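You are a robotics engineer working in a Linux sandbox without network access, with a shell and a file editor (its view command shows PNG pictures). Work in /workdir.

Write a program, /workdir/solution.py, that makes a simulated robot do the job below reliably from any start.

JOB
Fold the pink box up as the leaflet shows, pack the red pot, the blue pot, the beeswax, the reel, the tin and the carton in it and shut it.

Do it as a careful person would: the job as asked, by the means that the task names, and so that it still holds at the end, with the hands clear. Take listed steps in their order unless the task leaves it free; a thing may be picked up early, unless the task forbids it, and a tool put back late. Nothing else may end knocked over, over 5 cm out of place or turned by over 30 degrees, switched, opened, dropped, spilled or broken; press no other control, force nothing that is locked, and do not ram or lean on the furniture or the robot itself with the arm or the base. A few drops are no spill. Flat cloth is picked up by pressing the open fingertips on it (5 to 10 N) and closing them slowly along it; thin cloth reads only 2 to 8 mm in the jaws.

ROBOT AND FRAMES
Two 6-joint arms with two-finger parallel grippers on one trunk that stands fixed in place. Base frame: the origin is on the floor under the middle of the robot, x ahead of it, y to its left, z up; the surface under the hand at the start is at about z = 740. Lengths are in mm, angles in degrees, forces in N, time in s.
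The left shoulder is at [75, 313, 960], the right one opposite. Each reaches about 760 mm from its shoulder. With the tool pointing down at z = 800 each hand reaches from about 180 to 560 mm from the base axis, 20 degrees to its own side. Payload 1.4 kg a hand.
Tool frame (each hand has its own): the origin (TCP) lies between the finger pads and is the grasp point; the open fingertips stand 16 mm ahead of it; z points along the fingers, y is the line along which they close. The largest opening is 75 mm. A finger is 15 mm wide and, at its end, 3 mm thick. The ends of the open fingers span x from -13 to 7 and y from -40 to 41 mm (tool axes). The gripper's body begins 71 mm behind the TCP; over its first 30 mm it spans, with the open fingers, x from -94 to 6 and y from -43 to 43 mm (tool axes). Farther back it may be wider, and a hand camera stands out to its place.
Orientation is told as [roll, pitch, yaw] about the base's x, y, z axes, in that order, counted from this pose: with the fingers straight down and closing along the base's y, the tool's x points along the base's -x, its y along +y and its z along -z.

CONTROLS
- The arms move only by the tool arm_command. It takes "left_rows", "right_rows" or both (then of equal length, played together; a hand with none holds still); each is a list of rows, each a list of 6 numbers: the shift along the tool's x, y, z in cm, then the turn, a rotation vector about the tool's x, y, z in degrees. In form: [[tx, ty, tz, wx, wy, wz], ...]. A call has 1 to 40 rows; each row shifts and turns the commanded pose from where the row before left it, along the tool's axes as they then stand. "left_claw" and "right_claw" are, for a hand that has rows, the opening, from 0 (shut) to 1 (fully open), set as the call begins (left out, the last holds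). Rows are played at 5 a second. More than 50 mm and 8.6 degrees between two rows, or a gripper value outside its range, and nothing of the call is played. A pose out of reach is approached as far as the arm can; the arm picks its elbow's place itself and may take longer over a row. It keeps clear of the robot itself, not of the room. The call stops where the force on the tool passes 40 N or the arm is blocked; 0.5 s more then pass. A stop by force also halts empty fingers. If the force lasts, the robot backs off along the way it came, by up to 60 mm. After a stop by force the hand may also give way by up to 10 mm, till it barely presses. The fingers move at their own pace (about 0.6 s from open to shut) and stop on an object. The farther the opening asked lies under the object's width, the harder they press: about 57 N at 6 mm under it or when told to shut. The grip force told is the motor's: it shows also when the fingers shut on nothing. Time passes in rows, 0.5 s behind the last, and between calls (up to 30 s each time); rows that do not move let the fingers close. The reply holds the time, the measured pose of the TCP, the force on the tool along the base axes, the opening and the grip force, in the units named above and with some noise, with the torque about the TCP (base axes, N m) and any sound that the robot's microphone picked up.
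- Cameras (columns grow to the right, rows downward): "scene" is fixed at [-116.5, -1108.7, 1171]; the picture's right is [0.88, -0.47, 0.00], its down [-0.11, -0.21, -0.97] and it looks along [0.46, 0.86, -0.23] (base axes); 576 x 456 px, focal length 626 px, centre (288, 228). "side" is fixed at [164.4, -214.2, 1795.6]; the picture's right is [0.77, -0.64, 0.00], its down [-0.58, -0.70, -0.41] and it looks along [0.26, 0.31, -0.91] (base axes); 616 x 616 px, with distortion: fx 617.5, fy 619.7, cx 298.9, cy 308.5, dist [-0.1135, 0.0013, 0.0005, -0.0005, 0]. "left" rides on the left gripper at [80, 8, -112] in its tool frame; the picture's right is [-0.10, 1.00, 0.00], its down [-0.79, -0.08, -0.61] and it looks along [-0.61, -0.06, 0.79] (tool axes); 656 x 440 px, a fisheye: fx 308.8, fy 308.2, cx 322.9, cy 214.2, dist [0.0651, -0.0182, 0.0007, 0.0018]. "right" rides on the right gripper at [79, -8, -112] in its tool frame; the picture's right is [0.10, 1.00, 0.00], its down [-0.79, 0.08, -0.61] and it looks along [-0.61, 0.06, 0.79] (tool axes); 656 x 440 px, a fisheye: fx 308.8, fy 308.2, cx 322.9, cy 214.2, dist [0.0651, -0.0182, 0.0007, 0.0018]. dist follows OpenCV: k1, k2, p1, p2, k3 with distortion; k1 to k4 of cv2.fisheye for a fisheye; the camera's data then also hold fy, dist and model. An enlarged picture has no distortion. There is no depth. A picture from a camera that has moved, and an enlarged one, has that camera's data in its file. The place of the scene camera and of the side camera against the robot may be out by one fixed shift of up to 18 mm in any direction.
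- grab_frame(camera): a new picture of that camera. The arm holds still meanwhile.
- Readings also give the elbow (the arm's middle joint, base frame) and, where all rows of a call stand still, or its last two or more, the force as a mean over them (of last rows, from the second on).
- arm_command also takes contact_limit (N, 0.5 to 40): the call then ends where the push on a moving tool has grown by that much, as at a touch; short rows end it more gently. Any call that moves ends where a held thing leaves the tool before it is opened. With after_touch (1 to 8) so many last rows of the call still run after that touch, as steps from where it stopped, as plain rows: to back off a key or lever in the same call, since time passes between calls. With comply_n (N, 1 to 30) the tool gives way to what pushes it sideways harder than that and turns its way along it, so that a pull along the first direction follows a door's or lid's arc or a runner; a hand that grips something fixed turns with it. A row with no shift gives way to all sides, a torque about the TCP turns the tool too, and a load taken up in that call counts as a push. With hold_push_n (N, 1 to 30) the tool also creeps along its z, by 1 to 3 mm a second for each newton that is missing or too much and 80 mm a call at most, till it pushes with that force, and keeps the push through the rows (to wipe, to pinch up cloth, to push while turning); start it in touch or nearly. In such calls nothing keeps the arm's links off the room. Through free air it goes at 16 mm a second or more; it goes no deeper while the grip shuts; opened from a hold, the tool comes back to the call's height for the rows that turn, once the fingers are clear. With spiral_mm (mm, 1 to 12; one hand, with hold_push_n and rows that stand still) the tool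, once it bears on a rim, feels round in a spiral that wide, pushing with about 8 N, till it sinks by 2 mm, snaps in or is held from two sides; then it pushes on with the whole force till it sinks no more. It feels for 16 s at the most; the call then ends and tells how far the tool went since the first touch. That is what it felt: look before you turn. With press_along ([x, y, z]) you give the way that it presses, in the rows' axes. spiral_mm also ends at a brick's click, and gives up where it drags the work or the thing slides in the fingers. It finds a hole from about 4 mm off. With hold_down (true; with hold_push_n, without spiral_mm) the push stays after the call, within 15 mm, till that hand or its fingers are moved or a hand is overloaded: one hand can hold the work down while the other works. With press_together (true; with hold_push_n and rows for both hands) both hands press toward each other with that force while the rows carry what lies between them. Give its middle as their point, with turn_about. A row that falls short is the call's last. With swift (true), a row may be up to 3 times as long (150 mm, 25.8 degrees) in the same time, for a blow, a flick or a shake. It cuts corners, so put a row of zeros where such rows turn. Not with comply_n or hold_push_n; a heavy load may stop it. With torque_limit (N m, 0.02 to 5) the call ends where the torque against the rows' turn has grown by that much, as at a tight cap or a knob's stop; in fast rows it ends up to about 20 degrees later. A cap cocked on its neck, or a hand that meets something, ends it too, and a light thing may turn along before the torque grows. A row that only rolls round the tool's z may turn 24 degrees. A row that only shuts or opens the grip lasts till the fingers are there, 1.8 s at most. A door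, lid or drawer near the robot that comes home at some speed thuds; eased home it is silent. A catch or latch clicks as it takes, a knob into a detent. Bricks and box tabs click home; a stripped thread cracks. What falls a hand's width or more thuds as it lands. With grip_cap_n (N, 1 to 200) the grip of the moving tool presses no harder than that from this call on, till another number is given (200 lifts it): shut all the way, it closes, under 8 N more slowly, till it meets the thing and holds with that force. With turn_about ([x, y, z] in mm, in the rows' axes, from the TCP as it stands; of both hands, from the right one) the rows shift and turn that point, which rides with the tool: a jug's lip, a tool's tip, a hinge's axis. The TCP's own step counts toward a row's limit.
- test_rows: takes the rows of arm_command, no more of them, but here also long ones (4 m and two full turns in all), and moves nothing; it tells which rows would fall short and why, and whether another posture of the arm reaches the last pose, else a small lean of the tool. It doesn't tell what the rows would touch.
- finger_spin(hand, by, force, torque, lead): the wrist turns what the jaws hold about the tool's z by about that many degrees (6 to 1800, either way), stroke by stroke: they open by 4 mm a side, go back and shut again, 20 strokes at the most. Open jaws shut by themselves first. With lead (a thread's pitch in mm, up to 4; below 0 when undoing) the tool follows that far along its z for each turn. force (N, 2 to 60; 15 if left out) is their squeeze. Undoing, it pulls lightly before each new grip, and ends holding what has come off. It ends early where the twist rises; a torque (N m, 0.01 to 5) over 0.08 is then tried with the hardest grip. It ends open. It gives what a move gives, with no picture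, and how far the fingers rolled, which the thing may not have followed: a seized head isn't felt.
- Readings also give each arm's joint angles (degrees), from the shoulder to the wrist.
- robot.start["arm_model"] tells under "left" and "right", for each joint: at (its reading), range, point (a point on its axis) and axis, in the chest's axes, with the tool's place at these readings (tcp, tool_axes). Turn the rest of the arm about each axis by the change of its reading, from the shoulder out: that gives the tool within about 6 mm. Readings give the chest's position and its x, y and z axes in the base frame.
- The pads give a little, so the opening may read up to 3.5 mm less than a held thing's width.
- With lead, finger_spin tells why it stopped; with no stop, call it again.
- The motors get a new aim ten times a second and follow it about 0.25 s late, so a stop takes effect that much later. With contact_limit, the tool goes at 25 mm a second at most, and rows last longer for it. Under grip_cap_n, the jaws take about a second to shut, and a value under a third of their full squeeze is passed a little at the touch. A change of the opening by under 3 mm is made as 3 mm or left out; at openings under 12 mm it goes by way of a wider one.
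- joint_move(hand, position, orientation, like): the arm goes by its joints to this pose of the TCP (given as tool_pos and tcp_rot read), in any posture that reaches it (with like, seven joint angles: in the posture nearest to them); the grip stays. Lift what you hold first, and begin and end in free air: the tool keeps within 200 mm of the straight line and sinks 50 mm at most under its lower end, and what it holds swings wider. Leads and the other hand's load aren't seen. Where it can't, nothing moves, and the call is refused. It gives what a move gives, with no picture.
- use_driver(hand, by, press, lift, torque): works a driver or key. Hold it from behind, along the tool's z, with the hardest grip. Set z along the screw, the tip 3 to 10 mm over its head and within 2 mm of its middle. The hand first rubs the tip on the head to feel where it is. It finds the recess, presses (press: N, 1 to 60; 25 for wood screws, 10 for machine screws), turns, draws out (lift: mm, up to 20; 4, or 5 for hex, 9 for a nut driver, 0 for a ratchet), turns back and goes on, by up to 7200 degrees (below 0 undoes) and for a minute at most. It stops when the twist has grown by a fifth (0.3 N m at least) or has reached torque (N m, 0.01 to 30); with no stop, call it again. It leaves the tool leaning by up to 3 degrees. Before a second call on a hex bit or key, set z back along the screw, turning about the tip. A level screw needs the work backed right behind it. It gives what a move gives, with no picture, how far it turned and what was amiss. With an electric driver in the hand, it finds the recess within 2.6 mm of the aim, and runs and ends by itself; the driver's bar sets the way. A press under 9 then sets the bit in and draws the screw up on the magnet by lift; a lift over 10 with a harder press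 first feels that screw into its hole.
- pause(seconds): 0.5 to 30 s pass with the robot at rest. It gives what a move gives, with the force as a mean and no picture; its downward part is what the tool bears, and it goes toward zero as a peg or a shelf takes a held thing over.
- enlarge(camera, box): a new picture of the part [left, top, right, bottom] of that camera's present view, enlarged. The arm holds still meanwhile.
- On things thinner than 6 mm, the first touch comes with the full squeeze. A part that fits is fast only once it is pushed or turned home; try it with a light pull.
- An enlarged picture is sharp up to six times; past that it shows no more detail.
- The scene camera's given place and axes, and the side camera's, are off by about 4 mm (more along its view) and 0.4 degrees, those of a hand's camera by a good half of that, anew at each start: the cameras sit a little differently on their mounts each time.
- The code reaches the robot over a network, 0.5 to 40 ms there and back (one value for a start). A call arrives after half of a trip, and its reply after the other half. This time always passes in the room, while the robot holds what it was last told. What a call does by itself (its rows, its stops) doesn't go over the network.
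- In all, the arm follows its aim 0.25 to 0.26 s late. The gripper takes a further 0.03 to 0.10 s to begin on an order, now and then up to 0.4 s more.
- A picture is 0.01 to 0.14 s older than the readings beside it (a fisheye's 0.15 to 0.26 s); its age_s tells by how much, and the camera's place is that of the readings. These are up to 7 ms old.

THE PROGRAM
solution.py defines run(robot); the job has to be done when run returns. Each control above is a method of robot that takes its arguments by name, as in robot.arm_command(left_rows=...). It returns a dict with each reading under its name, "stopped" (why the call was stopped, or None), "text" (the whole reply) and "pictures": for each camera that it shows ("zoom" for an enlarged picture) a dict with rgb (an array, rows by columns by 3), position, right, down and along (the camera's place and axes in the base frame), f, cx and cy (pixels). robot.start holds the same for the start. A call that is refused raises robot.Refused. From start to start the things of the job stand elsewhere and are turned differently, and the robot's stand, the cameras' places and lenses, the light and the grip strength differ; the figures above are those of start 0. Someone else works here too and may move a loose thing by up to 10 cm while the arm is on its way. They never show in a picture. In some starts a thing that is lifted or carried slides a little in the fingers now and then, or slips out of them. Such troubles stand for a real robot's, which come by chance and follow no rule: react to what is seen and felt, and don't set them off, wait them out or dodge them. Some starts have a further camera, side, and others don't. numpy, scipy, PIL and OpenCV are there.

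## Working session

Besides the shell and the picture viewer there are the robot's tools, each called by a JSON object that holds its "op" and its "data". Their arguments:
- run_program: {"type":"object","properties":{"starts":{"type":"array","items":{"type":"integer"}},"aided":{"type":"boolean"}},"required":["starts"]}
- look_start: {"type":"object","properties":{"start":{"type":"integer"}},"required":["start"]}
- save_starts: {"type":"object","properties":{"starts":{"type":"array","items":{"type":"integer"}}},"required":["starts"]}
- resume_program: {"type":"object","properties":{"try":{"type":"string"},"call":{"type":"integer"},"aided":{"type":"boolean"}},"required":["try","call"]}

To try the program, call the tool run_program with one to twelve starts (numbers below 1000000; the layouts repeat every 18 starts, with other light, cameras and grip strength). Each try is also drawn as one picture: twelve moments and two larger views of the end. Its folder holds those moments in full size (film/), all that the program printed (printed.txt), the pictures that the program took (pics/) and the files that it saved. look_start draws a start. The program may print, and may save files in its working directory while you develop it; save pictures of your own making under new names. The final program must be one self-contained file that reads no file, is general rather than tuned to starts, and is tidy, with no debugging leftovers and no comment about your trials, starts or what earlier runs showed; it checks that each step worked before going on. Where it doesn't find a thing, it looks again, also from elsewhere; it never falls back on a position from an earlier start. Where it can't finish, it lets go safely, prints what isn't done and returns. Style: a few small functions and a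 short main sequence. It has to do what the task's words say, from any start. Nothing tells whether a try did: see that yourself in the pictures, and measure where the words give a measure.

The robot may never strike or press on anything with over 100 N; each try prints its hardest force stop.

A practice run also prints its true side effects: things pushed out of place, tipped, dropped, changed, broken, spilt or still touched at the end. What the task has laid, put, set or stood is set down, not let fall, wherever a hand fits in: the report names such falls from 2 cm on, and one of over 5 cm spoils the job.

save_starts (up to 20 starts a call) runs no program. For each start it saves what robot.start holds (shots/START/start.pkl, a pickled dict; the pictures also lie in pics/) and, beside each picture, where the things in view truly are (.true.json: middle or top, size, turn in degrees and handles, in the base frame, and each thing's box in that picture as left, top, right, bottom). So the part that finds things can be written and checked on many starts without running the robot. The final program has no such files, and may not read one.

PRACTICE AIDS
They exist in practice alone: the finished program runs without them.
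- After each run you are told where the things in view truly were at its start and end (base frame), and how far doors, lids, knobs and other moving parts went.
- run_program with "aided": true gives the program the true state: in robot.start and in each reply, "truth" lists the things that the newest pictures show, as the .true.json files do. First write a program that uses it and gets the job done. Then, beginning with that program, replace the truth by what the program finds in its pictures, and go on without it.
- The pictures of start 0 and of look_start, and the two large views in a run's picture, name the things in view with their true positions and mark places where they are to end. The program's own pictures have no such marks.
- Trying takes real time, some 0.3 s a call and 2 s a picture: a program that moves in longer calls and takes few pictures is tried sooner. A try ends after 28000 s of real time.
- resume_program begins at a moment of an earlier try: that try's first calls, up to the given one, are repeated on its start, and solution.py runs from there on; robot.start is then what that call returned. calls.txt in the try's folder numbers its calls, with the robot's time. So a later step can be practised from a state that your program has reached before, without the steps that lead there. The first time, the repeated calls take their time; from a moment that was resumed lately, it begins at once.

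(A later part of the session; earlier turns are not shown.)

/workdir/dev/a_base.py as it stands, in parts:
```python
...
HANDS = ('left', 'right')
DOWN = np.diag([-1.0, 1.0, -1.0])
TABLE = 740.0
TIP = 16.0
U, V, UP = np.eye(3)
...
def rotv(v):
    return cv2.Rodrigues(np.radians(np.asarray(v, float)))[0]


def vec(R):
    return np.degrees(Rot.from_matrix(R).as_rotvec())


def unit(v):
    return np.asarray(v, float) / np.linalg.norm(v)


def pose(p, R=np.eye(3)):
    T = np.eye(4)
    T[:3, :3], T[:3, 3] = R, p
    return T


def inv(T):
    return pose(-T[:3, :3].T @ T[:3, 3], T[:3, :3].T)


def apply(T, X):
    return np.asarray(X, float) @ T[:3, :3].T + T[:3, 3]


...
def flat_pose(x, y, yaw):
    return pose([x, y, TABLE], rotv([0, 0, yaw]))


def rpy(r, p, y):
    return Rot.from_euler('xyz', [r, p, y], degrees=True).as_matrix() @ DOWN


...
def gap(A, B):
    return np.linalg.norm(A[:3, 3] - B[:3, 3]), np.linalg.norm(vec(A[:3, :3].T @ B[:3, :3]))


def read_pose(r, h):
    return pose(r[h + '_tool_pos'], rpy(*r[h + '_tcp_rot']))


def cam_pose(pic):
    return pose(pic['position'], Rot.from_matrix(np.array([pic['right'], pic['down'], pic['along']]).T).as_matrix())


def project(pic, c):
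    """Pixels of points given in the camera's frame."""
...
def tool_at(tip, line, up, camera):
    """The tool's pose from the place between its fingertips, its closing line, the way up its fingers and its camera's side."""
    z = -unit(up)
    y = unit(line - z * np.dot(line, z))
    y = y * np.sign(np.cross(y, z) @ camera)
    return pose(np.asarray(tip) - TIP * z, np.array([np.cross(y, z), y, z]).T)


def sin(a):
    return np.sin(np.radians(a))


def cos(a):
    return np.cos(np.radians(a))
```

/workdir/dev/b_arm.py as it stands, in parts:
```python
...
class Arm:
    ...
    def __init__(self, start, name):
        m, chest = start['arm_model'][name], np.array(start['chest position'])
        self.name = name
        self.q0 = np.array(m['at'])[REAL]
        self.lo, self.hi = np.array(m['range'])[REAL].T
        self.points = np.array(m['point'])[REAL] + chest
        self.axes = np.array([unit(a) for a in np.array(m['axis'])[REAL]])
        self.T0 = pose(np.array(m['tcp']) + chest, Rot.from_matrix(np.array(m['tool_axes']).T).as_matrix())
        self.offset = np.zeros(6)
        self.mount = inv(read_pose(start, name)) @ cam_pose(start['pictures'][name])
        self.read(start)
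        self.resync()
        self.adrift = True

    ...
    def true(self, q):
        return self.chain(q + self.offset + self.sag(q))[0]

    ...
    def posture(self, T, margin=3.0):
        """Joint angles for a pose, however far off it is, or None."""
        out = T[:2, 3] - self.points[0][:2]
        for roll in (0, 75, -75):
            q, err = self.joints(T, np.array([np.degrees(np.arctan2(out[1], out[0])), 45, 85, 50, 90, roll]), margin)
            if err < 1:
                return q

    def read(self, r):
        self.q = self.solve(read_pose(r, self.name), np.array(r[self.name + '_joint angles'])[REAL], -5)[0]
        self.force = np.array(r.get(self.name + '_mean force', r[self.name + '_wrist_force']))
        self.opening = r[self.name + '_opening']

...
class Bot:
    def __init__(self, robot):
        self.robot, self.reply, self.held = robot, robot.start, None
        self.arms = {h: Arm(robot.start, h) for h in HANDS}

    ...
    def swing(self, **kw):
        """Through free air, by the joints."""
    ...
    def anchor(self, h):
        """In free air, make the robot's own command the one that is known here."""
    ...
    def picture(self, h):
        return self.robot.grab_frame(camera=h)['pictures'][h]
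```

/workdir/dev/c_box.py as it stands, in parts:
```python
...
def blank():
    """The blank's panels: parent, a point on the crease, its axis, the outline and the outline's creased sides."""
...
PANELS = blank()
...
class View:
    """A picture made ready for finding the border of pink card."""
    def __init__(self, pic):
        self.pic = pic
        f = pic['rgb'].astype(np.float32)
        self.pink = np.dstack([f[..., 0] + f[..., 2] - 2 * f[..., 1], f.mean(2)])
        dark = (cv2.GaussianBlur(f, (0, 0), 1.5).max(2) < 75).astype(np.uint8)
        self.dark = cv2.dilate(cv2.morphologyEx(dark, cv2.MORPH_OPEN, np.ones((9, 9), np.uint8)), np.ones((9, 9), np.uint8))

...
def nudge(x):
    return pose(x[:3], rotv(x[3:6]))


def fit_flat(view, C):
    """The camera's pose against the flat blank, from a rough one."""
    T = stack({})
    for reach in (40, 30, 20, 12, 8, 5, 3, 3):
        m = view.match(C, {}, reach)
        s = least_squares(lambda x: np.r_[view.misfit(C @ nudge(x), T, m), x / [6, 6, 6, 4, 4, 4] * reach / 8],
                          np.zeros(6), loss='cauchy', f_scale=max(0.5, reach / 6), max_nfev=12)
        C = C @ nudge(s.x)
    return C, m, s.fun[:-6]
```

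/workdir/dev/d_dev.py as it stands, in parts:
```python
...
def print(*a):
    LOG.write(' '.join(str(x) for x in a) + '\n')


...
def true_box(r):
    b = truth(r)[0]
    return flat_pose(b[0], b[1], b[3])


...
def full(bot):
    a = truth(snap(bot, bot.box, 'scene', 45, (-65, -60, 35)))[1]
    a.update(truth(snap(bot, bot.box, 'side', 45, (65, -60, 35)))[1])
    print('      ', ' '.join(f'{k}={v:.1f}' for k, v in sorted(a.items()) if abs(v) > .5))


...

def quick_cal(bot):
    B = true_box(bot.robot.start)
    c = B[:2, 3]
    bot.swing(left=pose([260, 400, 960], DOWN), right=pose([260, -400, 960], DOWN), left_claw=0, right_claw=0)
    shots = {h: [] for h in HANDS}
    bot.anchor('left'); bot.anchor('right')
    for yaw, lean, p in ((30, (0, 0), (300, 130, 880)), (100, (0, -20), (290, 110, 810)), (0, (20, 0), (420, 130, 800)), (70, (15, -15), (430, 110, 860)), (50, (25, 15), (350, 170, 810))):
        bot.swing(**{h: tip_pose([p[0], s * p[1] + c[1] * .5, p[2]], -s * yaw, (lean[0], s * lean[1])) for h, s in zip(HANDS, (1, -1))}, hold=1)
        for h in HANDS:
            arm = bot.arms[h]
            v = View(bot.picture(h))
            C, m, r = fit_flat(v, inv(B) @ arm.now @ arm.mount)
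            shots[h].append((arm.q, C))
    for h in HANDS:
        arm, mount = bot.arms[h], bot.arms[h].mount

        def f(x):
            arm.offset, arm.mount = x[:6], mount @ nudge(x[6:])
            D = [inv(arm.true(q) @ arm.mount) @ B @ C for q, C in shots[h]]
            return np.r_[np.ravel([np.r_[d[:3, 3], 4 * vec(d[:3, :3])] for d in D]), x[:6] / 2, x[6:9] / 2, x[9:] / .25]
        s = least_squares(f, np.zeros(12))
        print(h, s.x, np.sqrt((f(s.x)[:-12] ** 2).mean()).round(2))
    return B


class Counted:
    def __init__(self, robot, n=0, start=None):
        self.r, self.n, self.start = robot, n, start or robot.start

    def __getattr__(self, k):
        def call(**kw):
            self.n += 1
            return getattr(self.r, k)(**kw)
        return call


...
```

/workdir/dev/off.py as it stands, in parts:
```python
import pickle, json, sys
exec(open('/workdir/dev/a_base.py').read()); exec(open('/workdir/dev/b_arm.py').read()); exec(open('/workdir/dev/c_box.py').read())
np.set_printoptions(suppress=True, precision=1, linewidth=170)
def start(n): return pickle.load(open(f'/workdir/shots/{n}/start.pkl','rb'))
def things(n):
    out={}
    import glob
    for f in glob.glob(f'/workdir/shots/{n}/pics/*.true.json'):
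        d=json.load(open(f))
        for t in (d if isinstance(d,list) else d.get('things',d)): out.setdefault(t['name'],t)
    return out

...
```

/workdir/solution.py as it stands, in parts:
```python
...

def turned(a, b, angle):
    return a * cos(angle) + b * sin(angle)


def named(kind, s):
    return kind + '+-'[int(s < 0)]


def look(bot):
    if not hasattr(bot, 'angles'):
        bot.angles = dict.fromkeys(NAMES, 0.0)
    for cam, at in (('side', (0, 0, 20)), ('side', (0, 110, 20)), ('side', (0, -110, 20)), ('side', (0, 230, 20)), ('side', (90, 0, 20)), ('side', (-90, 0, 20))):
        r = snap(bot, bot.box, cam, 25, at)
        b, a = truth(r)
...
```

View /workdir/pics/m1.png

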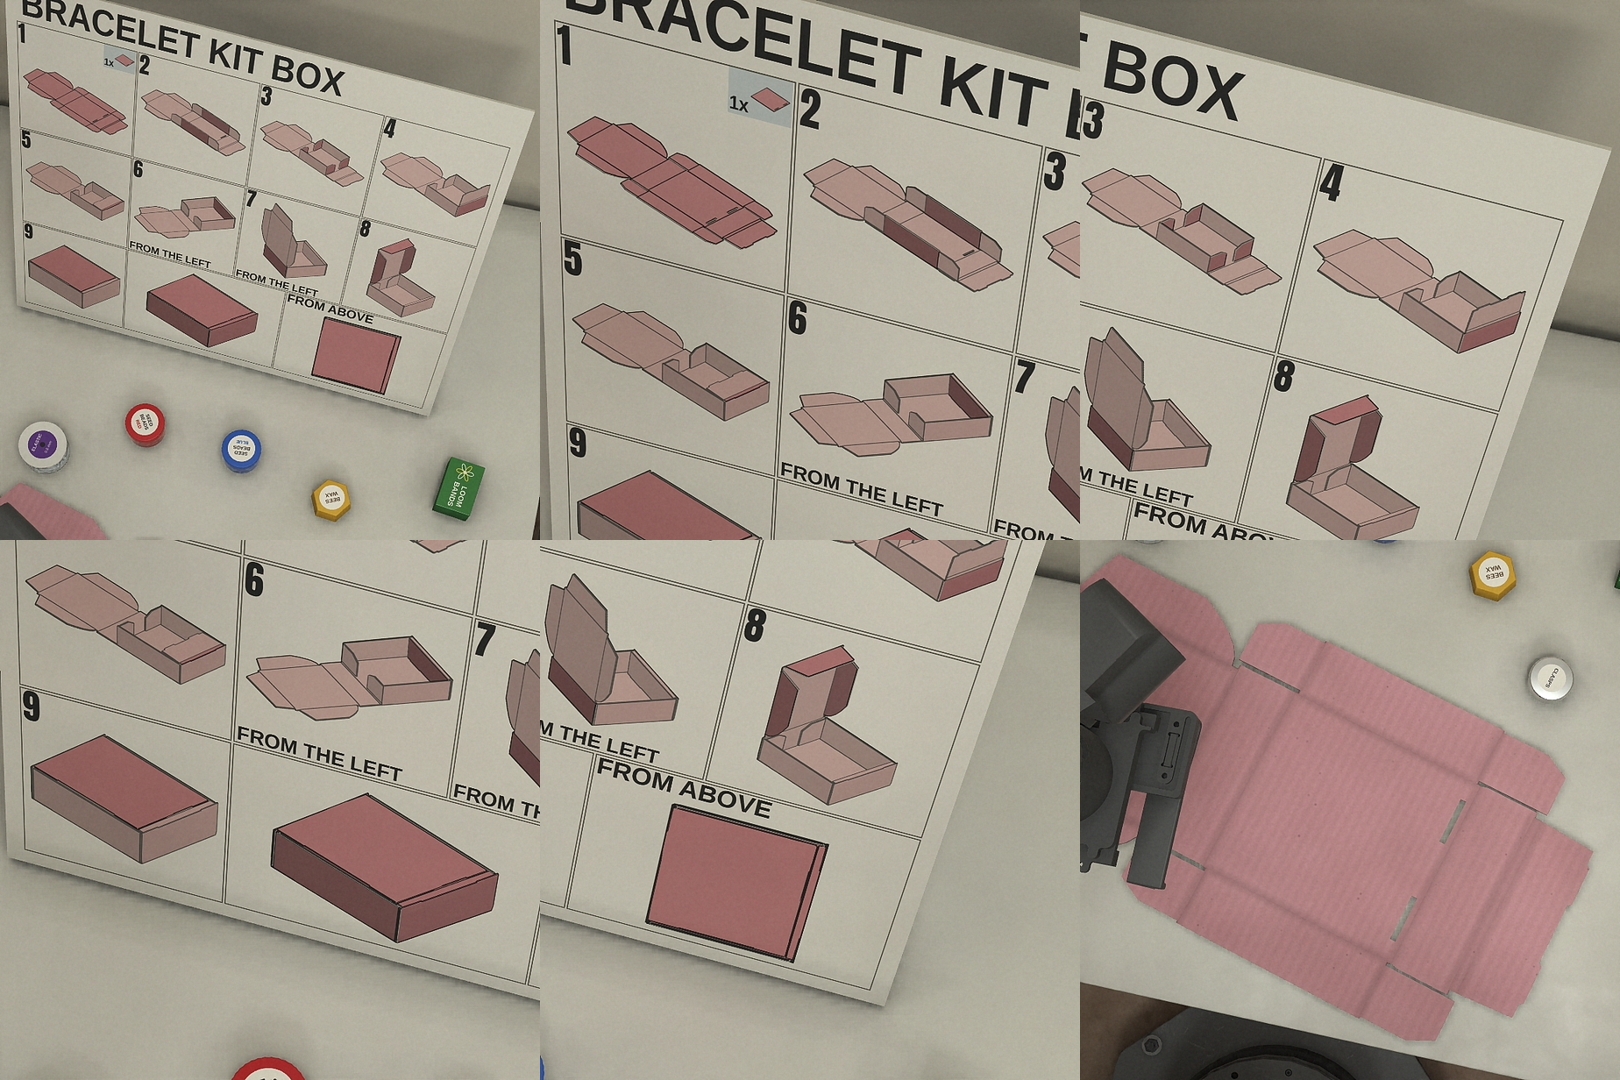

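```bash
cd /workdir && python3 - <<'E'
from PIL import Image
fs=['shots/0/pics/000_left.png','shots/0/pics/000_right.png','shots/11/pics/000_left.png','shots/11/pics/000_right.png']
W=Image.new('RGB',(1312,880))
for k,f in enumerate(fs): W.paste(Image.open(f),(656*(k%2),440*(k//2)))
W.save('pics/m1.png')
E
python3 - <<'E'
exec(open('/workdir/dev/off.py').read())
for n in range(18):
    s=start(n); t=things(n)
    print(n,s['left_tool_pos'],s['right_tool_pos'],'|',' '.join(f"{k[:4]}({t[k]['centre'][0]:.0f},{t[k]['centre'][1]:.0f})" if k in t else k[:4]+'?' for k in ('red pot','blue pot','beeswax','reel','tin','carton')))
E
```

```text
0 [306.6, 550.3, 953.3] [276.7, -443.2, 1002.9] | red (537,235) blue(512,352) bees(591,-194) reel(608,58) tin(535,51) cart(607,-77)
1 [316.1, 103.0, 952.4] [250.5, -477.8, 996.4] | red (639,81) blue(632,-15) bees(605,-109) reel(597,172) tin(530,-170) cart(640,-225)
2 [268.1, 48.8, 974.0] [326.1, -221.1, 974.8] | red (702,137) blue(625,-87) bees(581,-231) reel(727,-65) tin(650,-266) cart(575,-318)
3 [234.1, 497.1, 982.1] [321.7, -84.8, 952.8] | red (600,360) blue(676,117) bees(611,-129) reel(589,82) tin(605,296) cart(639,-10)
4 [321.5, 85.4, 952.9] [245.9, -482.9, 997.2] | red (560,60) blue(561,-37) bees(541,-313) reel(577,238) tin(576,-145) cart(666,-89)
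5 [329.1, 519.2, 952.9] [260.9, -462.5, 1001.6] | red (597,183) blue(603,39) bees(510,-207) reel(564,111) tin(611,-105) cart(537,-111)
6 [364.0, 466.0, 950.4] [317.0, -233.4, 1028.2] | red (603,-155) blue(656,-3) bees(564,-310) reel(617,156) tin(617,-226) cart(563,-53)
7 [299.2, 152.0, 1016.1] [321.7, -532.3, 953.2] | red (551,137) blue(646,150) bees(608,-199) reel(554,213) tin(645,-263) cart(617,-20)
8 [246.0, 481.7, 1008.9] [279.1, -441.5, 1012.3] | red (560,324) blue(518,-55) bees(541,-195) reel(422,-47) tin(593,135) cart(611,-126)
9 [266.2, 63.2, 997.7] [240.9, -485.1, 1000.0] | red (523,231) blue(585,121) bees(546,-232) reel(559,-3) tin(618,-243) cart(573,-173)
10 [287.8, 422.2, 986.0] [321.8, -227.1, 951.8] | red (520,87) blue(618,-32) bees(597,-348) reel(644,39) tin(636,-142) cart(597,-238)
11 [260.5, 82.0, 992.0] [346.8, -187.4, 953.0] | red (547,51) blue(491,-21) bees(432,-231) reel(560,-120) tin(303,-294) cart(479,-148)
12 [270.0, 46.1, 991.4] [340.6, -198.1, 952.1] | red (505,179) blue(501,-157) bees(439,-246) reel(536,-9) tin(536,-76) cart(546,-291)
13 [276.0, 444.1, 1000.2] [352.6, -174.8, 952.2] | red (666,247) blue(684,-33) bees(643,-243) reel(586,102) tin(755,-243) cart(690,-113)
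14 [358.5, 476.2, 952.2] [319.8, -227.4, 1007.7] | red (436,96) blue(499,-81) bees(481,-156) reel(466,20) tin(560,40) cart(500,-267)
15 [295.8, 152.8, 997.9] [347.6, -490.7, 951.6] | red (595,-12) blue(632,244) bees(653,-191) reel(719,375) tin(609,-107) cart(610,83)
16 [318.1, 536.7, 956.1] [268.9, -452.0, 1000.7] | red (476,275) blue(627,-89) bees(689,-218) reel(616,245) tin(667,145) cart(596,100)
17 [305.0, 383.0, 948.7] [266.6, -290.0, 950.9] | red (406,26) blue(499,-97) bees(435,-55) reel(482,64) tin(568,-268) cart(557,-331)
```

View /workdir/pics/m1.png

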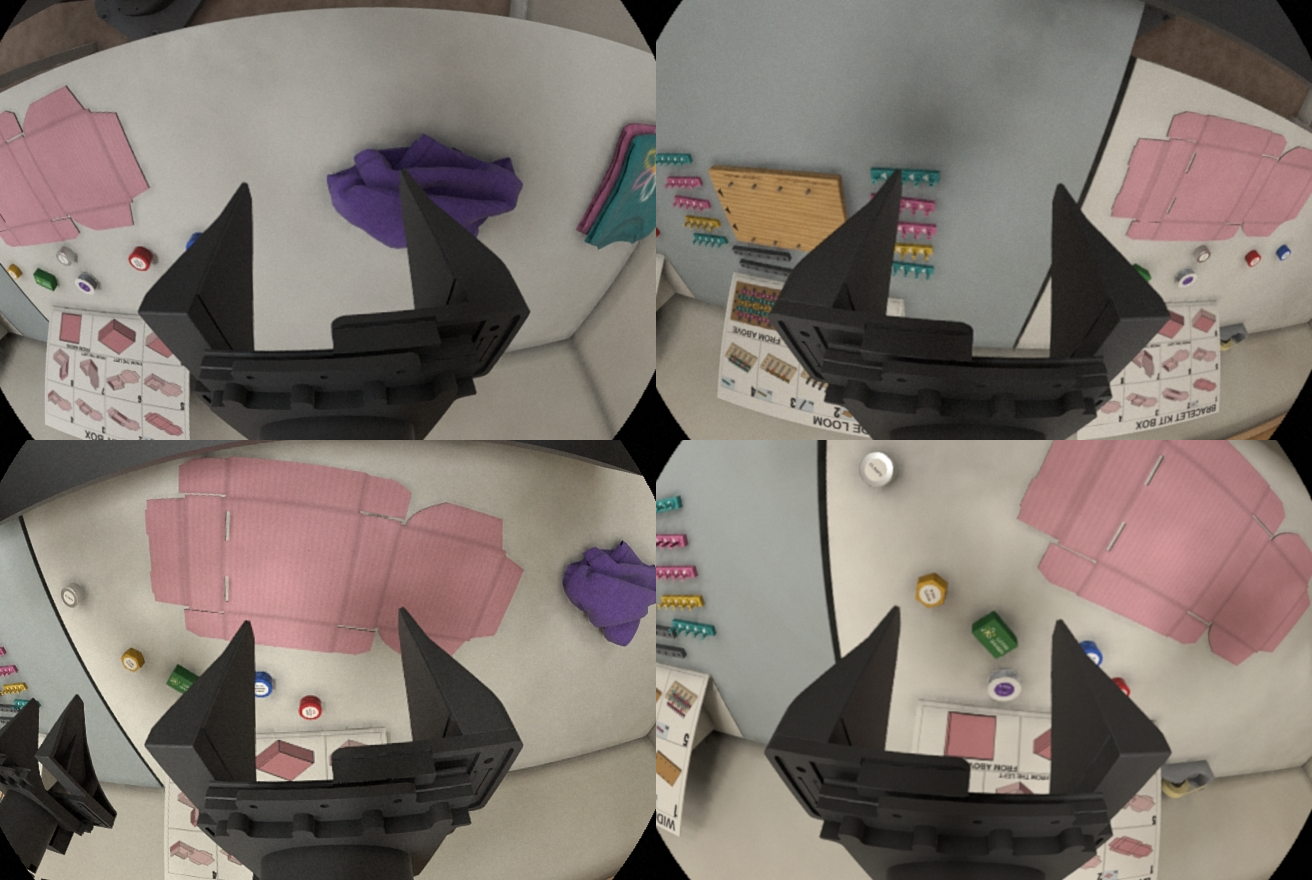

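```bash
cd /workdir && cat > dev/c2_find.py <<'E'


def overhead(pic, C, centre, half, cell, z=TABLE):
    """A square of the level z as the camera at C shows it, seen from above, and where the picture covers it."""
    s = np.arange(-half, half + cell / 2, cell)
    X = np.dstack([*np.meshgrid(centre[0] + s, centre[1] + s, indexing='ij'), np.full((len(s), len(s)), z)])
    c = apply(inv(C), X)
    q = (project(pic, c) - 0.5).astype(np.float32)
    rgb = cv2.remap(pic['rgb'], q[..., 0], q[..., 1], cv2.INTER_LINEAR).astype(np.float32)
    return X, rgb * (c[..., 2:] > 0)


def pink(rgb):
    r, g, b = np.moveaxis(rgb, -1, 0)
    return (r + b - 2 * g > 0.25 * (rgb.mean(-1) + 8)) & (r > b + 10)


def blank_guesses(pic, C, cell=6):
    """The likeliest poses of the flat blank, one for each way round."""
    X, rgb = overhead(pic, C, (380, 0), 660, cell)
    evidence = np.where(pink(rgb), 1, -1.0 * (rgb.max(2) > 75)).astype(np.float32)
    n, found = 340 // cell, []
    for yaw in range(0, 360, 6):
        shape = np.zeros((2 * n + 1, 2 * n + 1), np.float32)
        for panel in PANELS.values():
            cv2.fillPoly(shape, [np.round((np.array(panel[3]) @ rotv([0, 0, yaw])[:2, :2].T)[:, ::-1] / cell + n).astype(np.int32)], 1)
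        score = cv2.filter2D(evidence, -1, shape, borderType=cv2.BORDER_CONSTANT)
        found.append((score.max(), yaw, X.reshape(-1, 3)[score.argmax()]))
    best = max(found, key=lambda f: f[0])
    other = max((f for f in found if cos(f[1] - best[1]) < 0), key=lambda f: f[0])
    return [flat_pose(*f[2][:2], f[1]) for f in (best, other)]


def sight_blank(view, guesses):
    """The camera's pose against the flat blank, and how many edge points bear it out."""
    fits = [fit_flat(view, C) for C in guesses]
    return max(((C, int((np.abs(r) < 1).sum())) for C, m, r in fits), key=lambda f: f[1])
E
cat > /tmp/v1.py <<'E'
exec(open('/workdir/dev/off.py').read()); exec(open('/workdir/dev/c2_find.py').read())
import time
for n in range(18):
    s=start(n); t=things(n)['pink box']; B=flat_pose(*t['centre'][:2],t['yaw'])
    out=[]
    for h in HANDS:
        p=s['pictures'][h]; C=cam_pose(p); t0=time.time()
        g=blank_guesses(p,C); v=View(p)
        fits=[fit_flat(v,inv(G)@C) for G in g]
        o=''
        for G,(K,m,r) in zip(g,fits):
            d=gap(G,B); e=gap(C,B@K)
            o+=f' [{d[0]:4.0f} {d[1]:3.0f} -> {e[0]:4.0f} {e[1]:5.1f} n={(abs(r)<1).sum():3d}/{len(m[4]):3d}]'
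        out.append(o+f' {time.time()-t0:.1f}s')
    print(n,*out)
E
python3 /tmp/v1.py
```

```text
0  [  25   5 ->    7   2.4 n=249/270] [ 141 179 -> 1070 179.6 n= 91/324] 0.6s  [  13   1 ->    9   3.1 n=340/423] [ 127 179 -> 1050 176.8 n=117/375] 0.6s
1  [  22   3 ->    7   3.6 n=358/424] [ 154 177 ->  373 171.7 n=102/379] 0.6s  [  15   3 ->    7   1.9 n=414/467] [ 121 177 -> 1122 179.6 n=120/429] 0.6s
2  [   7   7 ->   12   4.2 n=319/359] [ 143 179 ->  556 178.7 n= 84/362] 0.5s  [  15   1 ->    5   2.3 n=381/431] [ 142 179 ->  652 178.1 n=102/385] 0.5s
3  [  20   1 ->    7   1.7 n=371/461] [ 100 179 ->  946 177.4 n=114/463] 0.6s  [  15   1 ->    6   2.6 n=378/440] [ 138 179 ->  488 176.5 n=105/421] 0.6s
4  [  15   2 ->    5   2.4 n=403/436] [ 151 178 ->  310 174.3 n=126/389] 0.6s  [  65   2 ->    9   3.8 n=365/417] [ 175 178 -> 1051 179.8 n=114/358] 0.7s
5  [   3   0 ->   12   2.4 n=246/274] [ 133 180 ->  864 171.3 n= 87/294] 0.6s  [  35   6 ->    7   3.4 n=327/408] [ 120 174 -> 1172 175.3 n=115/338] 0.6s
6  [   5   2 ->    6   2.1 n=192/218] [ 139 176 -> 1102 175.2 n= 82/297] 0.6s  [   4   2 ->    6   1.3 n=391/456] [ 125 176 ->  546 172.7 n= 93/458] 0.6s
7  [  25   2 ->    5   3.1 n=360/420] [  98 178 ->  358 175.1 n= 89/427] 0.6s  [  34   2 ->   12   3.9 n=269/354] [ 133 178 -> 1121 170.5 n=130/382] 0.7s
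8  [  25   4 ->   10   3.3 n=409/445] [ 111 176 ->  557 176.2 n= 94/417] 0.7s  [  40   2 ->    3   2.7 n=175/238] [ 167 178 -> 1397 175.4 n=108/187] 0.6s
9  [  17   3 ->    9   2.1 n=364/417] [ 123 177 ->  372 172.8 n= 71/435] 0.6s  [  35   3 ->   12   4.1 n=429/456] [ 157 177 ->  963 175.0 n=103/462] 0.7s
10  [  20   1 ->    9   3.4 n=312/441] [ 164 173 ->  963 173.7 n=103/451] 0.6s  [   9   1 ->    5   3.6 n=315/371] [ 150 173 ->  519 177.7 n= 92/360] 0.6s
11  [  22   0 ->   11   3.6 n=405/433] [ 124 174 ->  347 172.7 n= 93/432] 0.7s  [  19   6 ->    3   3.7 n=338/351] [ 156 180 ->  621 180.0 n= 83/363] 0.6s
12  [   8   1 ->    7   2.0 n=350/391] [ 135 179 ->  314 175.0 n= 94/420] 0.7s  [  11   5 ->    4   3.0 n=300/325] [ 133 175 ->  268 171.4 n= 77/347] 0.6s
13  [  17   2 ->   17   3.8 n=321/427] [ 126 178 -> 1004 177.3 n=118/465] 0.6s  [  13   4 ->    7   3.0 n=393/453] [ 115 176 ->  527 175.4 n= 90/448] 0.7s
14  [  22   5 ->   10   3.5 n=117/119] [ 133 179 -> 1039 177.8 n= 51/141] 0.6s  [  28   1 ->   14   4.3 n=261/284] [ 149 173 ->  486 179.1 n= 77/270] 0.6s
15  [  28   4 ->    9   4.8 n=369/400] [ 106 176 ->  353 172.7 n= 83/406] 0.6s  [   7   2 ->    9   0.4 n=165/253] [ 143 178 -> 1261 176.4 n= 99/200] 0.6s
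16  [  63   8 ->    7   4.1 n=203/289] [  86 172 -> 1488 177.7 n= 93/200] 0.7s  [  36   4 ->    5   4.1 n=320/390] [ 160 170 ->  709 164.1 n=105/395] 0.7s
17  [  24   0 ->   15   5.4 n=181/198] [ 153 174 -> 1227 176.0 n= 80/273] 0.6s  [  12   0 ->    8   3.1 n=379/415] [ 144 180 ->  367 173.2 n= 76/390] 0.6s
```

```bash
cd /workdir && cat > /tmp/v2.py <<'E'
exec(open('/workdir/dev/off.py').read()); exec(open('/workdir/dev/c2_find.py').read())
G=('red pot','blue pot','beeswax','reel','tin','carton')
rows=[]; data=[]
for n in range(18):
    s=start(n); T=things(n); t=T['pink box']; B=flat_pose(*t['centre'][:2],t['yaw'])
    for h in HANDS:
        p=s['pictures'][h]; C=cam_pose(p)
        K,k=sight_blank(View(p),[inv(g)@C for g in blank_guesses(p,C)])
        data.append((n,h,p,B@K))
pickle.dump(data,open('/tmp/startviews.pkl','wb'))
for n,h,p,C in data:
    if (n,h) in ((11,'right'),(1,'left'),(2,'right'),(3,'right'),(4,'left'),(9,'left'),(12,'right'),(14,'right'),(17,'right'),(7,'left'),(15,'left'),(13,'right')):
        T=things(n)
        rows.append(np.vstack([overhead(p,C,T[g]['centre'],44,0.7,T[g]['foot_top_z'][1])[1] for g in G]))
cv2.imwrite('/workdir/pics/m1.png',np.hstack(rows)[...,::-1])
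E
python3 /tmp/v2.py
```

```text
[ WARN:0@20.822] global loadsave.cpp:1063 imwrite_ Unsupported depth image for selected encoder is fallbacked to CV_8U.
```

View /workdir/pics/m1.png

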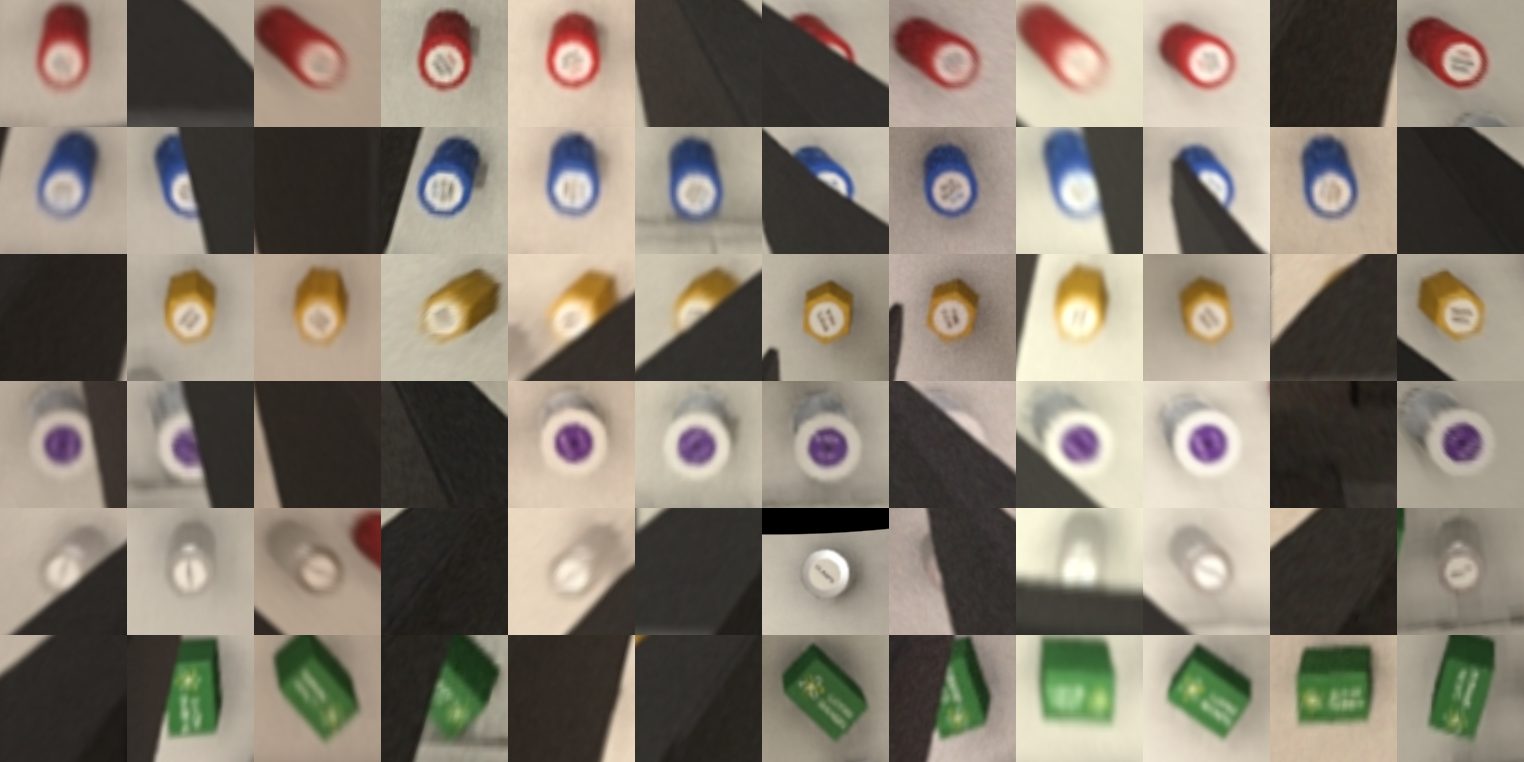

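```bash
cd /workdir && python3 - <<'E'
import re
s=open('dev/c_box.py').read()
s=s.replace("""        C = C @ nudge(s.x)
    return C, m, s.fun[:-6]""","""        C = C @ nudge(s.x)
    good = int((np.abs(s.fun[:-6]) < 1).sum())
    spread = 9 * np.linalg.inv(s.jac.T @ s.jac) + np.diag([0.5, 0.5, 0.5, 0.15, 0.15, 0.15]) ** 2
    return C, np.linalg.inv(np.linalg.cholesky(spread)), good * (good > 0.6 * len(m[4]))""")
s=s.replace('''"""The camera's pose against the flat blank, from a rough one."""''','''"""From a rough pose of the camera against the flat blank: the fine one, its weight and how many edge points bear it out."""''')
s=s.replace("""        dark = (cv2.GaussianBlur(f, (0, 0), 1.5).max(2) < 75).astype(np.uint8)
""","""        smooth = cv2.GaussianBlur(f, (0, 0), 1.5)
        dark = ((smooth.max(2) < 75) & (np.ptp(smooth, axis=2) < 22)).astype(np.uint8)
""")
open('dev/c_box.py','w').write(s)
s=open('dev/c2_find.py').read()
s=s[:s.index('def sight_blank')]
open('dev/c2_find.py','w').write(s.rstrip()+'\n')
s=open('dev/b_arm.py').read()
s=s.replace("""        self.mount = inv(read_pose(start, name)) @ cam_pose(start['pictures'][name])
""","""        self.side = 1 if name == 'left' else -1
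        self.mount = self.told_mount = inv(read_pose(start, name)) @ cam_pose(start['pictures'][name])
""")
s=s.replace("""        self.robot, self.reply, self.held = robot, robot.start, None
""","""        self.robot, self.reply, self.held, self.box = robot, robot.start, None, None
""")
open('dev/b_arm.py','w').write(s)
E
cat > dev/c3_cal.py <<'E'


# For the left hand (the right one mirrors it): fingertips, yaw, and lean toward +x and +y.
SURVEY = [((430, 170, 980), 0, (25, 0))]
SIGHTS = [((300, 130, 880), -30, (0, 0)), ((290, 110, 810), -100, (0, -20)), ((420, 130, 800), 0, (20, 0)),
          ((430, 110, 860), -70, (15, -15)), ((350, 170, 810), -50, (25, 15))]


def stand(bot, stance, shift=0.0, **options):
    (x, y, z), yaw, (ahead, aside) = stance
    ends = {}
    for h, arm in bot.arms.items():
        R = rotv([arm.side * aside, -ahead, 0]) @ rpy(0, 0, arm.side * yaw)
        ends[h] = pose([x, arm.side * y + shift, z] - TIP * R[:, 2], R)
    bot.swing(**ends, hold=1, **options)
    for h in HANDS:
        bot.anchor(h)


def sight(bot, pictures=None):
    """What both hand cameras tell of their poses against the flat blank."""
    shots = []
    for h, arm in bot.arms.items():
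        view, C = View(pictures[h] if pictures else bot.picture(h)), arm.now @ arm.mount
        guesses = blank_guesses(view.pic, C) + [bot.box] * (bot.box is not None)
        K, weight, good = max((fit_flat(view, inv(B) @ C) for B in guesses), key=lambda fit: fit[2])
        keep(bot, 'cal', h, view.pic, K=K, weight=weight, good=good)
        if good > 80:
            shots.append((arm, arm.q, K, weight))
            B = C @ inv(K)
            bot.box = flat_pose(B[0, 3], B[1, 3], bearing(B[:, 0]))
    return shots


def calibrate(bot, sets):
    """Fit both arms and the blank's pose in each set of shots; gives the worst shot's misfit."""
    def misfit(x):
        for arm, y in zip(bot.arms.values(), x[:24].reshape(2, 12)):
            arm.offset, arm.mount = y[:6], arm.told_mount @ nudge(y[6:])
        out = [x[:24] / np.tile([2] * 9 + [0.25] * 3, 2)]
        for shots, y in zip(sets, x[24:].reshape(-1, 3)):
            bot.box = flat_pose(*y)
            for arm, q, K, weight in shots:
                D = inv(bot.box @ K) @ arm.true(q) @ arm.mount
                out.append(weight @ np.r_[D[:3, 3], vec(D[:3, :3])])
        return np.concatenate(out)

    rough = [arm.true(q) @ arm.mount @ inv(K) for arm, q, K, _ in (shots[-1] for shots in sets)]
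    fit = least_squares(misfit, np.r_[np.zeros(24), np.ravel([[*B[:2, 3], bearing(B[:, 0])] for B in rough])], max_nfev=8)
    bot.fit = fit
    return np.linalg.norm(misfit(fit.x)[24:].reshape(-1, 6), axis=1).max()
E
python3 - <<'E'
s=open('/workdir/dev/a_base.py').read()
s+='''

def turned(a, b, angle):
    return a * cos(angle) + b * sin(angle)


def heading(angle):
    return turned(U, V, angle)


def bearing(d):
    return np.degrees(np.arctan2(d[1], d[0]))
'''
open('/workdir/dev/a_base.py','w').write(s)
s=open('/workdir/dev/d_dev.py').read()
s=s[:s.index('def quick_cal')]+'''def keep(bot, tag, h, pic, **more):
    arm = bot.arms[h]
    keep.n = getattr(keep, 'n', 0) + 1
    pickle.dump(dict(tag=tag, h=h, pic=pic, q=arm.q, C=arm.now @ arm.mount, opening=arm.opening, box=bot.box, angles=dict(getattr(bot, 'angles', {})),
                     truth=bot.last.get('truth') if hasattr(bot, 'last') else None, **more), open(f'k{keep.n:03d}_{tag}.pkl', 'wb'))


'''+s[s.index('class Counted'):]
open('/workdir/dev/d_dev.py','w').write(s)
s=open('/workdir/dev/b_arm.py').read()
s=s.replace("""        return self.robot.grab_frame(camera=h)['pictures'][h]""","""        self.last = self.robot.grab_frame(camera=h)
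        return self.last['pictures'][h]""")
open('/workdir/dev/b_arm.py','w').write(s)
E
cat > mk.sh <<'E'
#!/bin/bash
cd /workdir/dev; cat a_base.py b_arm.py c_box.py c2_find.py d_dev.py "$@" > ../solution.py; python3 -m py_compile ../solution.py
E
cat > dev/e8.py <<'E'


def run(robot):
    import time
    bot = Bot(Counted(robot))
    pickle.dump(robot.start, open('start.pkl', 'wb'))
    shots = sight(bot, robot.start['pictures'])
    stand(bot, SURVEY[0])
    shots += sight(bot)
    for s in SIGHTS:
        stand(bot, s, 0.6 * (bot.box[1, 3] + 80 * bot.box[1, 1] - 40), left_claw=0, right_claw=0)
        shots += sight(bot)
    t = time.process_time()
    worst = calibrate(bot, [shots])
    B = true_box(robot.start)
    print(len(shots), 'worst', round(worst, 1), 'box err', (inv(B) @ bot.box)[:2, 3], vec((inv(B) @ bot.box)[:3, :3])[2].round(2), 'cpu', round(time.process_time() - t, 1))
    print(bot.fit.x)
    print(np.linalg.norm(bot.fit.fun[24:].reshape(-1, 6), axis=1))
    pickle.dump({h: (a.offset, a.mount) for h, a in bot.arms.items()}, open('cal.pkl', 'wb'))
    stand(bot, SURVEY[0], left_claw=1, right_claw=1)
    for t in robot.start['truth']:
        if t['name'] in ('tin', 'carton', 'reel', 'beeswax'):
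            p = np.array(t['centre'])
            h = 'left' if p[1] > 0 else 'right'
            side = unit((bot.arms[h].points[0] - p) * [1, 1, 0])
            for lean in (25, 32, 40, 47):
                up = turned(UP, side, lean)
                T = tool_at(p + 80 * up, np.cross(UP, side), up, side)
                if bot.arms[h].posture(T) is not None:
                    o = HANDS[h == 'left']
                    bot.swing(**{h: T, o: pose([300, 340 * bot.arms[o].side, 930], DOWN)}, hold=1)
                    keep(bot, 'item', h, bot.picture(h), name=t['name'])
                    break
E
./mk.sh c3_cal.py e8.py
```

```text
(no output)
```

{"op": "run_program", "data": {"starts": [0,8,17], "aided": true}}

```text
start 0: the program ran to its end; ended at 44 s after 29 calls; force stops 0; side effects: none; picture: runs/064_start0/film.png
truly, at the start (base frame, mm): pink box middle [386.0, -24.0, 741.0], turned 5.0 degrees; red pot middle [537.0, 235.0, 751.0], turned -177.0 degrees; pink box inside top [386.0, -22.0, 743.0], turned 5.0 degrees; blue pot middle [512.0, 352.0, 751.0], turned 20.0 degrees; beeswax middle [591.0, -194.0, 749.0], turned 19.0 degrees; reel middle [608.0, 58.0, 750.0], turned 126.0 degrees; tin middle [535.0, 51.0, 749.0], turned -180.0 degrees; carton middle [607.0, -77.0, 750.0], turned 64.0 degrees; purple t-shirt middle [447.0, 669.0, 765.0], its own corners (two of the hem, then the upper outer ends) [[380.0, 667.0, 742.0], [446.0, 644.0, 767.0], [424.0, 749.0, 741.0], [426.0, 591.0, 741.0]], the middle of its top edge [517.0, 741.0, 741.0], 20% lying open; teal peg bar middle [436.0, -528.0, 753.0], turned -87.0 degrees; pink peg bar middle [486.0, -532.0, 753.0], turned 88.0 degrees; pink box lid flap middle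 [360.0, 277.0, 741.0], turned to 0.0 degrees (shut 90.0, open 0.0); pink peg bar middle [536.0, -528.0, 753.0], turned -89.0 degrees; pink box inner wall middle [400.0, -183.0, 741.0], turned to 0.0 degrees (shut 90.0, open 0.0); pink box left front ear middle [295.0, -139.0, 741.0], turned to -0.0 degrees (shut 90.0, open 0.0); pink box wall top middle [398.0, -156.0, 741.0], turned to -0.0 degrees (shut 90.0, open 0.0)
truly, at the end (base frame, mm): pink box middle [386.0, -24.0, 741.0], turned 5.0 degrees; red pot middle [537.0, 235.0, 751.0], turned -177.0 degrees; pink box inside top [386.0, -22.0, 743.0], turned 5.0 degrees; blue pot middle [512.0, 352.0, 751.0], turned 20.0 degrees; beeswax middle [591.0, -194.0, 749.0], turned 19.0 degrees; reel middle [608.0, 58.0, 750.0], turned 126.0 degrees; tin middle [535.0, 51.0, 749.0], turned -180.0 degrees; carton middle [607.0, -77.0, 750.0], turned 64.0 degrees; pink box right front ear middle [496.0, -122.0, 741.0], turned to -0.0 degrees (shut 90.0, open 0.0); pink box right side middle [486.0, -15.0, 741.0], turned to -0.0 degrees (shut 90.0, open 0.0); pink box front wall middle [395.0, -129.0, 741.0], turned to -0.0 degrees (shut 90.0, open 0.0); pink box wall top middle [398.0, -156.0, 741.0], turned to -0.0 degrees (shut 90.0, open 0.0); pink box lid flap middle [360.0, 277.0, 741.0], turned to 0.0 degrees (shut 90.0, open 0.0); pink box inner wall middle [400.0, -183.0, 741.0], turned to 0.0 degrees (shut 90.0, open 0.0); pink box right back ear middle [477.0, 90.0, 741.0], turned to 0.0 degrees (shut 90.0, open 0.0); pink box left lid wing middle [278.0, 177.0, 741.0], turned to 0.0 degrees (shut 90.0, open 0.0)
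truly, parts that move: pink box lid flap turns from 90 (shut) to 0 (open) degrees: 0 at the start, 0 to 0 on the way, 0 at the end; pink box inner wall turns from 90 (shut) to 0 (open) degrees: 0 at the start, 0 to 0 on the way, 0 at the end; pink box left front ear turns from 90 (shut) to 0 (open) degrees: -0 at the start, -0 to -0 on the way, -0 at the end; pink box wall top turns from 90 (shut) to 0 (open) degrees: -0 at the start, -0 to -0 on the way, -0 at the end; pink box right lid wing turns from 90 (shut) to 0 (open) degrees: 0 at the start, 0 to 0 on the way, 0 at the end; pink box lid turns from 90 (shut) to 0 (open) degrees: 0 at the start, 0 to 0 on the way, 0 at the end; pink box front wall turns from 90 (shut) to 0 (open) degrees: -0 at the start, -0 to -0 on the way, -0 at the end; pink box right front ear turns from 90 (shut) to 0 (open) degrees: -0 at the start, -0 to -0 on the way, -0 at the end

start 8: the program ran to its end; ended at 44 s after 29 calls; force stops 0; side effects: none; picture: runs/064_start8/film.png
truly, at the start (base frame, mm): pink box middle [324.0, 175.0, 741.0], turned 8.0 degrees; red pot middle [560.0, 324.0, 751.0], turned 172.0 degrees; pink box inside top [324.0, 177.0, 743.0], turned 8.0 degrees; blue pot middle [518.0, -55.0, 751.0], turned -170.0 degrees; beeswax middle [541.0, -195.0, 749.0], turned 87.0 degrees; reel middle [422.0, -47.0, 750.0], turned 11.0 degrees; tin middle [593.0, 135.0, 749.0], turned 139.0 degrees; carton middle [611.0, -126.0, 750.0], turned 103.0 degrees; pink box lid flap middle [283.0, 475.0, 741.0], turned to 0.0 degrees (shut 90.0, open 0.0); pink box lid middle [296.0, 380.0, 741.0], turned to 0.0 degrees (shut 90.0, open 0.0); pink box left lid wing middle [206.0, 371.0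, 741.0], turned to 0.0 degrees (shut 90.0, open 0.0); teal peg bar middle [386.0, -528.0, 753.0], turned -87.0 degrees; pink box right lid wing middle [385.0, 395.0, 741.0], turned to 0.0 degrees (shut 90.0, open 0.0); pink peg bar middle [436.0, -532.0, 753.0], turned 88.0 degrees; purple t-shirt middle [397.0, 669.0, 765.0], its own corners (two of the hem, then the upper outer ends) [[330.0, 667.0, 742.0], [396.0, 644.0, 767.0], [374.0, 749.0, 741.0], [376.0, 591.0, 741.0]], the middle of its top edge [467.0, 741.0, 741.0], 20% lying open; pink box back wall middle [309.0, 280.0, 741.0], turned to -0.0 degrees (shut 90.0, open 0.0)
truly, at the end (base frame, mm): pink box middle [324.0, 175.0, 741.0], turned 8.0 degrees; red pot middle [560.0, 324.0, 751.0], turned 172.0 degrees; pink box inside top [324.0, 177.0, 743.0], turned 8.0 degrees; blue pot middle [518.0, -55.0, 751.0], turned -170.0 degrees; beeswax middle [541.0, -195.0, 749.0], turned 87.0 degrees; reel middle [422.0, -47.0, 750.0], turned 11.0 degrees; tin middle [593.0, 135.0, 749.0], turned 139.0 degrees; carton middle [611.0, -126.0, 750.0], turned 103.0 degrees; pink box lid middle [296.0, 380.0, 741.0], turned to 0.0 degrees (shut 90.0, open 0.0); pink box back wall middle [309.0, 280.0, 741.0], turned to -0.0 degrees (shut 90.0, open 0.0); pink box left lid wing middle [206.0, 371.0, 741.0], turned to 0.0 degrees (shut 90.0, open 0.0); pink box left back ear middle [210.0, 266.0, 741.0], turned to 0.0 degrees (shut 90.0, open 0.0); pink box right lid wing middle [385.0, 395.0, 741.0], turned to 0.0 degrees (shut 90.0, open 0.0); pink box right back ear middle [409.0, 293.0, 741.0], turned to 0.0 degrees (shut 90.0, open 0.0); pink box lid flap middle [283.0, 475.0, 741.0], turned to 0.0 degrees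 (shut 90.0, open 0.0); box leaflet middle [769.0, 10.0, 873.0], turned -88.0 degrees
truly, parts that move: pink box lid flap turns from 90 (shut) to 0 (open) degrees: 0 at the start, 0 to 0 on the way, 0 at the end; pink box lid turns from 90 (shut) to 0 (open) degrees: 0 at the start, 0 to 0 on the way, 0 at the end; pink box left lid wing turns from 90 (shut) to 0 (open) degrees: 0 at the start, 0 to 0 on the way, 0 at the end; pink box right lid wing turns from 90 (shut) to 0 (open) degrees: 0 at the start, 0 to 0 on the way, 0 at the end; pink box back wall turns from 90 (shut) to 0 (open) degrees: -0 at the start, -0 to -0 on the way, -0 at the end; pink box right side turns from 90 (shut) to 0 (open) degrees: -0 at the start, -0 to -0 on the way, -0 at the end; pink box right front ear turns from 90 (shut) to 0 (open) degrees: -0 at the start, -0 to -0 on the way, -0 at the end; pink box front wall turns from 90 (shut) to 0 (open) degrees: -0 at the start, -0 to -0 on the way, -0 at the end

start 17: the program ran to its end; ended at 44 s after 29 calls; force stops 0; side effects: none; picture: runs/064_start17/film.png
truly, at the start (base frame, mm): pink box middle [349.0, -269.0, 741.0], turned 24.0 degrees; red pot middle [406.0, 26.0, 751.0], turned -104.0 degrees; pink box inside top [348.0, -267.0, 743.0], turned 24.0 degrees; blue pot middle [499.0, -97.0, 751.0], turned 158.0 degrees; beeswax middle [435.0, -55.0, 749.0], turned 82.0 degrees; reel middle [482.0, 64.0, 750.0], turned -45.0 degrees; tin middle [568.0, -268.0, 749.0], turned -70.0 degrees; carton middle [557.0, -331.0, 750.0], turned 164.0 degrees; pink box left side middle [257.0, -309.0, 741.0], turned to -0.0 degrees (shut 90.0, open 0.0); pink box left back ear middle [215.0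, -213.0, 741.0], turned to 0.0 degrees (shut 90.0, open 0.0); purple t-shirt middle [347.0, 519.0, 765.0], its own corners (two of the hem, then the upper outer ends) [[280.0, 517.0, 742.0], [346.0, 494.0, 767.0], [324.0, 599.0, 741.0], [326.0, 441.0, 741.0]], the middle of its top edge [417.0, 592.0, 741.0], 20% lying open; pink box left front ear middle [300.0, -407.0, 741.0], turned to -0.0 degrees (shut 90.0, open 0.0); pink box back wall middle [306.0, -172.0, 741.0], turned to -0.0 degrees (shut 90.0, open 0.0); pink box front wall middle [392.0, -366.0, 741.0], turned to -0.0 degrees (shut 90.0, open 0.0); pink box wall top middle [403.0, -391.0, 741.0], turned to -0.0 degrees (shut 90.0, open 0.0); pink box right side middle [441.0, -228.0, 741.0], turned to -0.0 degrees (shut 90.0, open 0.0)
truly, at the end (base frame, mm): pink box middle [349.0, -269.0, 741.0], turned 24.0 degrees; red pot middle [406.0, 26.0, 751.0], turned -104.0 degrees; pink box inside top [348.0, -267.0, 743.0], turned 24.0 degrees; blue pot middle [499.0, -97.0, 751.0], turned 158.0 degrees; beeswax middle [435.0, -55.0, 749.0], turned 82.0 degrees; reel middle [482.0, 64.0, 750.0], turned -45.0 degrees; tin middle [568.0, -268.0, 749.0], turned -70.0 degrees; carton middle [557.0, -331.0, 750.0], turned 164.0 degrees; pink box right front ear middle [484.0, -327.0, 741.0], turned to -0.0 degrees (shut 90.0, open 0.0); pink box wall top middle [403.0, -391.0, 741.0], turned to -0.0 degrees (shut 90.0, open 0.0); pink box inner wall middle [413.0, -415.0, 741.0], turned to -0.0 degrees (shut 90.0, open 0.0); pink box front wall middle [392.0, -366.0, 741.0], turned to -0.0 degrees (shut 90.0, open 0.0); pink box right side middle [441.0, -228.0, 741.0], turned to -0.0 degrees (shut 90.0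, open 0.0); pink box left front ear middle [300.0, -407.0, 741.0], turned to -0.0 degrees (shut 90.0, open 0.0); purple t-shirt middle [347.0, 519.0, 765.0], its own corners (two of the hem, then the upper outer ends) [[280.0, 517.0, 742.0], [346.0, 494.0, 767.0], [324.0, 599.0, 741.0], [326.0, 441.0, 741.0]], the middle of its top edge [417.0, 592.0, 741.0], 20% lying open; pink box right back ear middle [399.0, -132.0, 741.0], turned to 0.0 degrees (shut 90.0, open 0.0)
truly, parts that move: pink box left side turns from 90 (shut) to 0 (open) degrees: -0 at the start, -0 to -0 on the way, -0 at the end; pink box left back ear turns from 90 (shut) to 0 (open) degrees: 0 at the start, 0 to 0 on the way, 0 at the end; pink box left front ear turns from 90 (shut) to 0 (open) degrees: -0 at the start, -0 to -0 on the way, -0 at the end; pink box back wall turns from 90 (shut) to 0 (open) degrees: -0 at the start, -0 to -0 on the way, -0 at the end; pink box front wall turns from 90 (shut) to 0 (open) degrees: -0 at the start, -0 to -0 on the way, -0 at the end; pink box wall top turns from 90 (shut) to 0 (open) degrees: -0 at the start, -0 to -0 on the way, -0 at the end; pink box right side turns from 90 (shut) to 0 (open) degrees: -0 at the start, -0 to -0 on the way, -0 at the end; pink box right back ear turns from 90 (shut) to 0 (open) degrees: 0 at the start, 0 to 0 on the way, 0 at the end
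```

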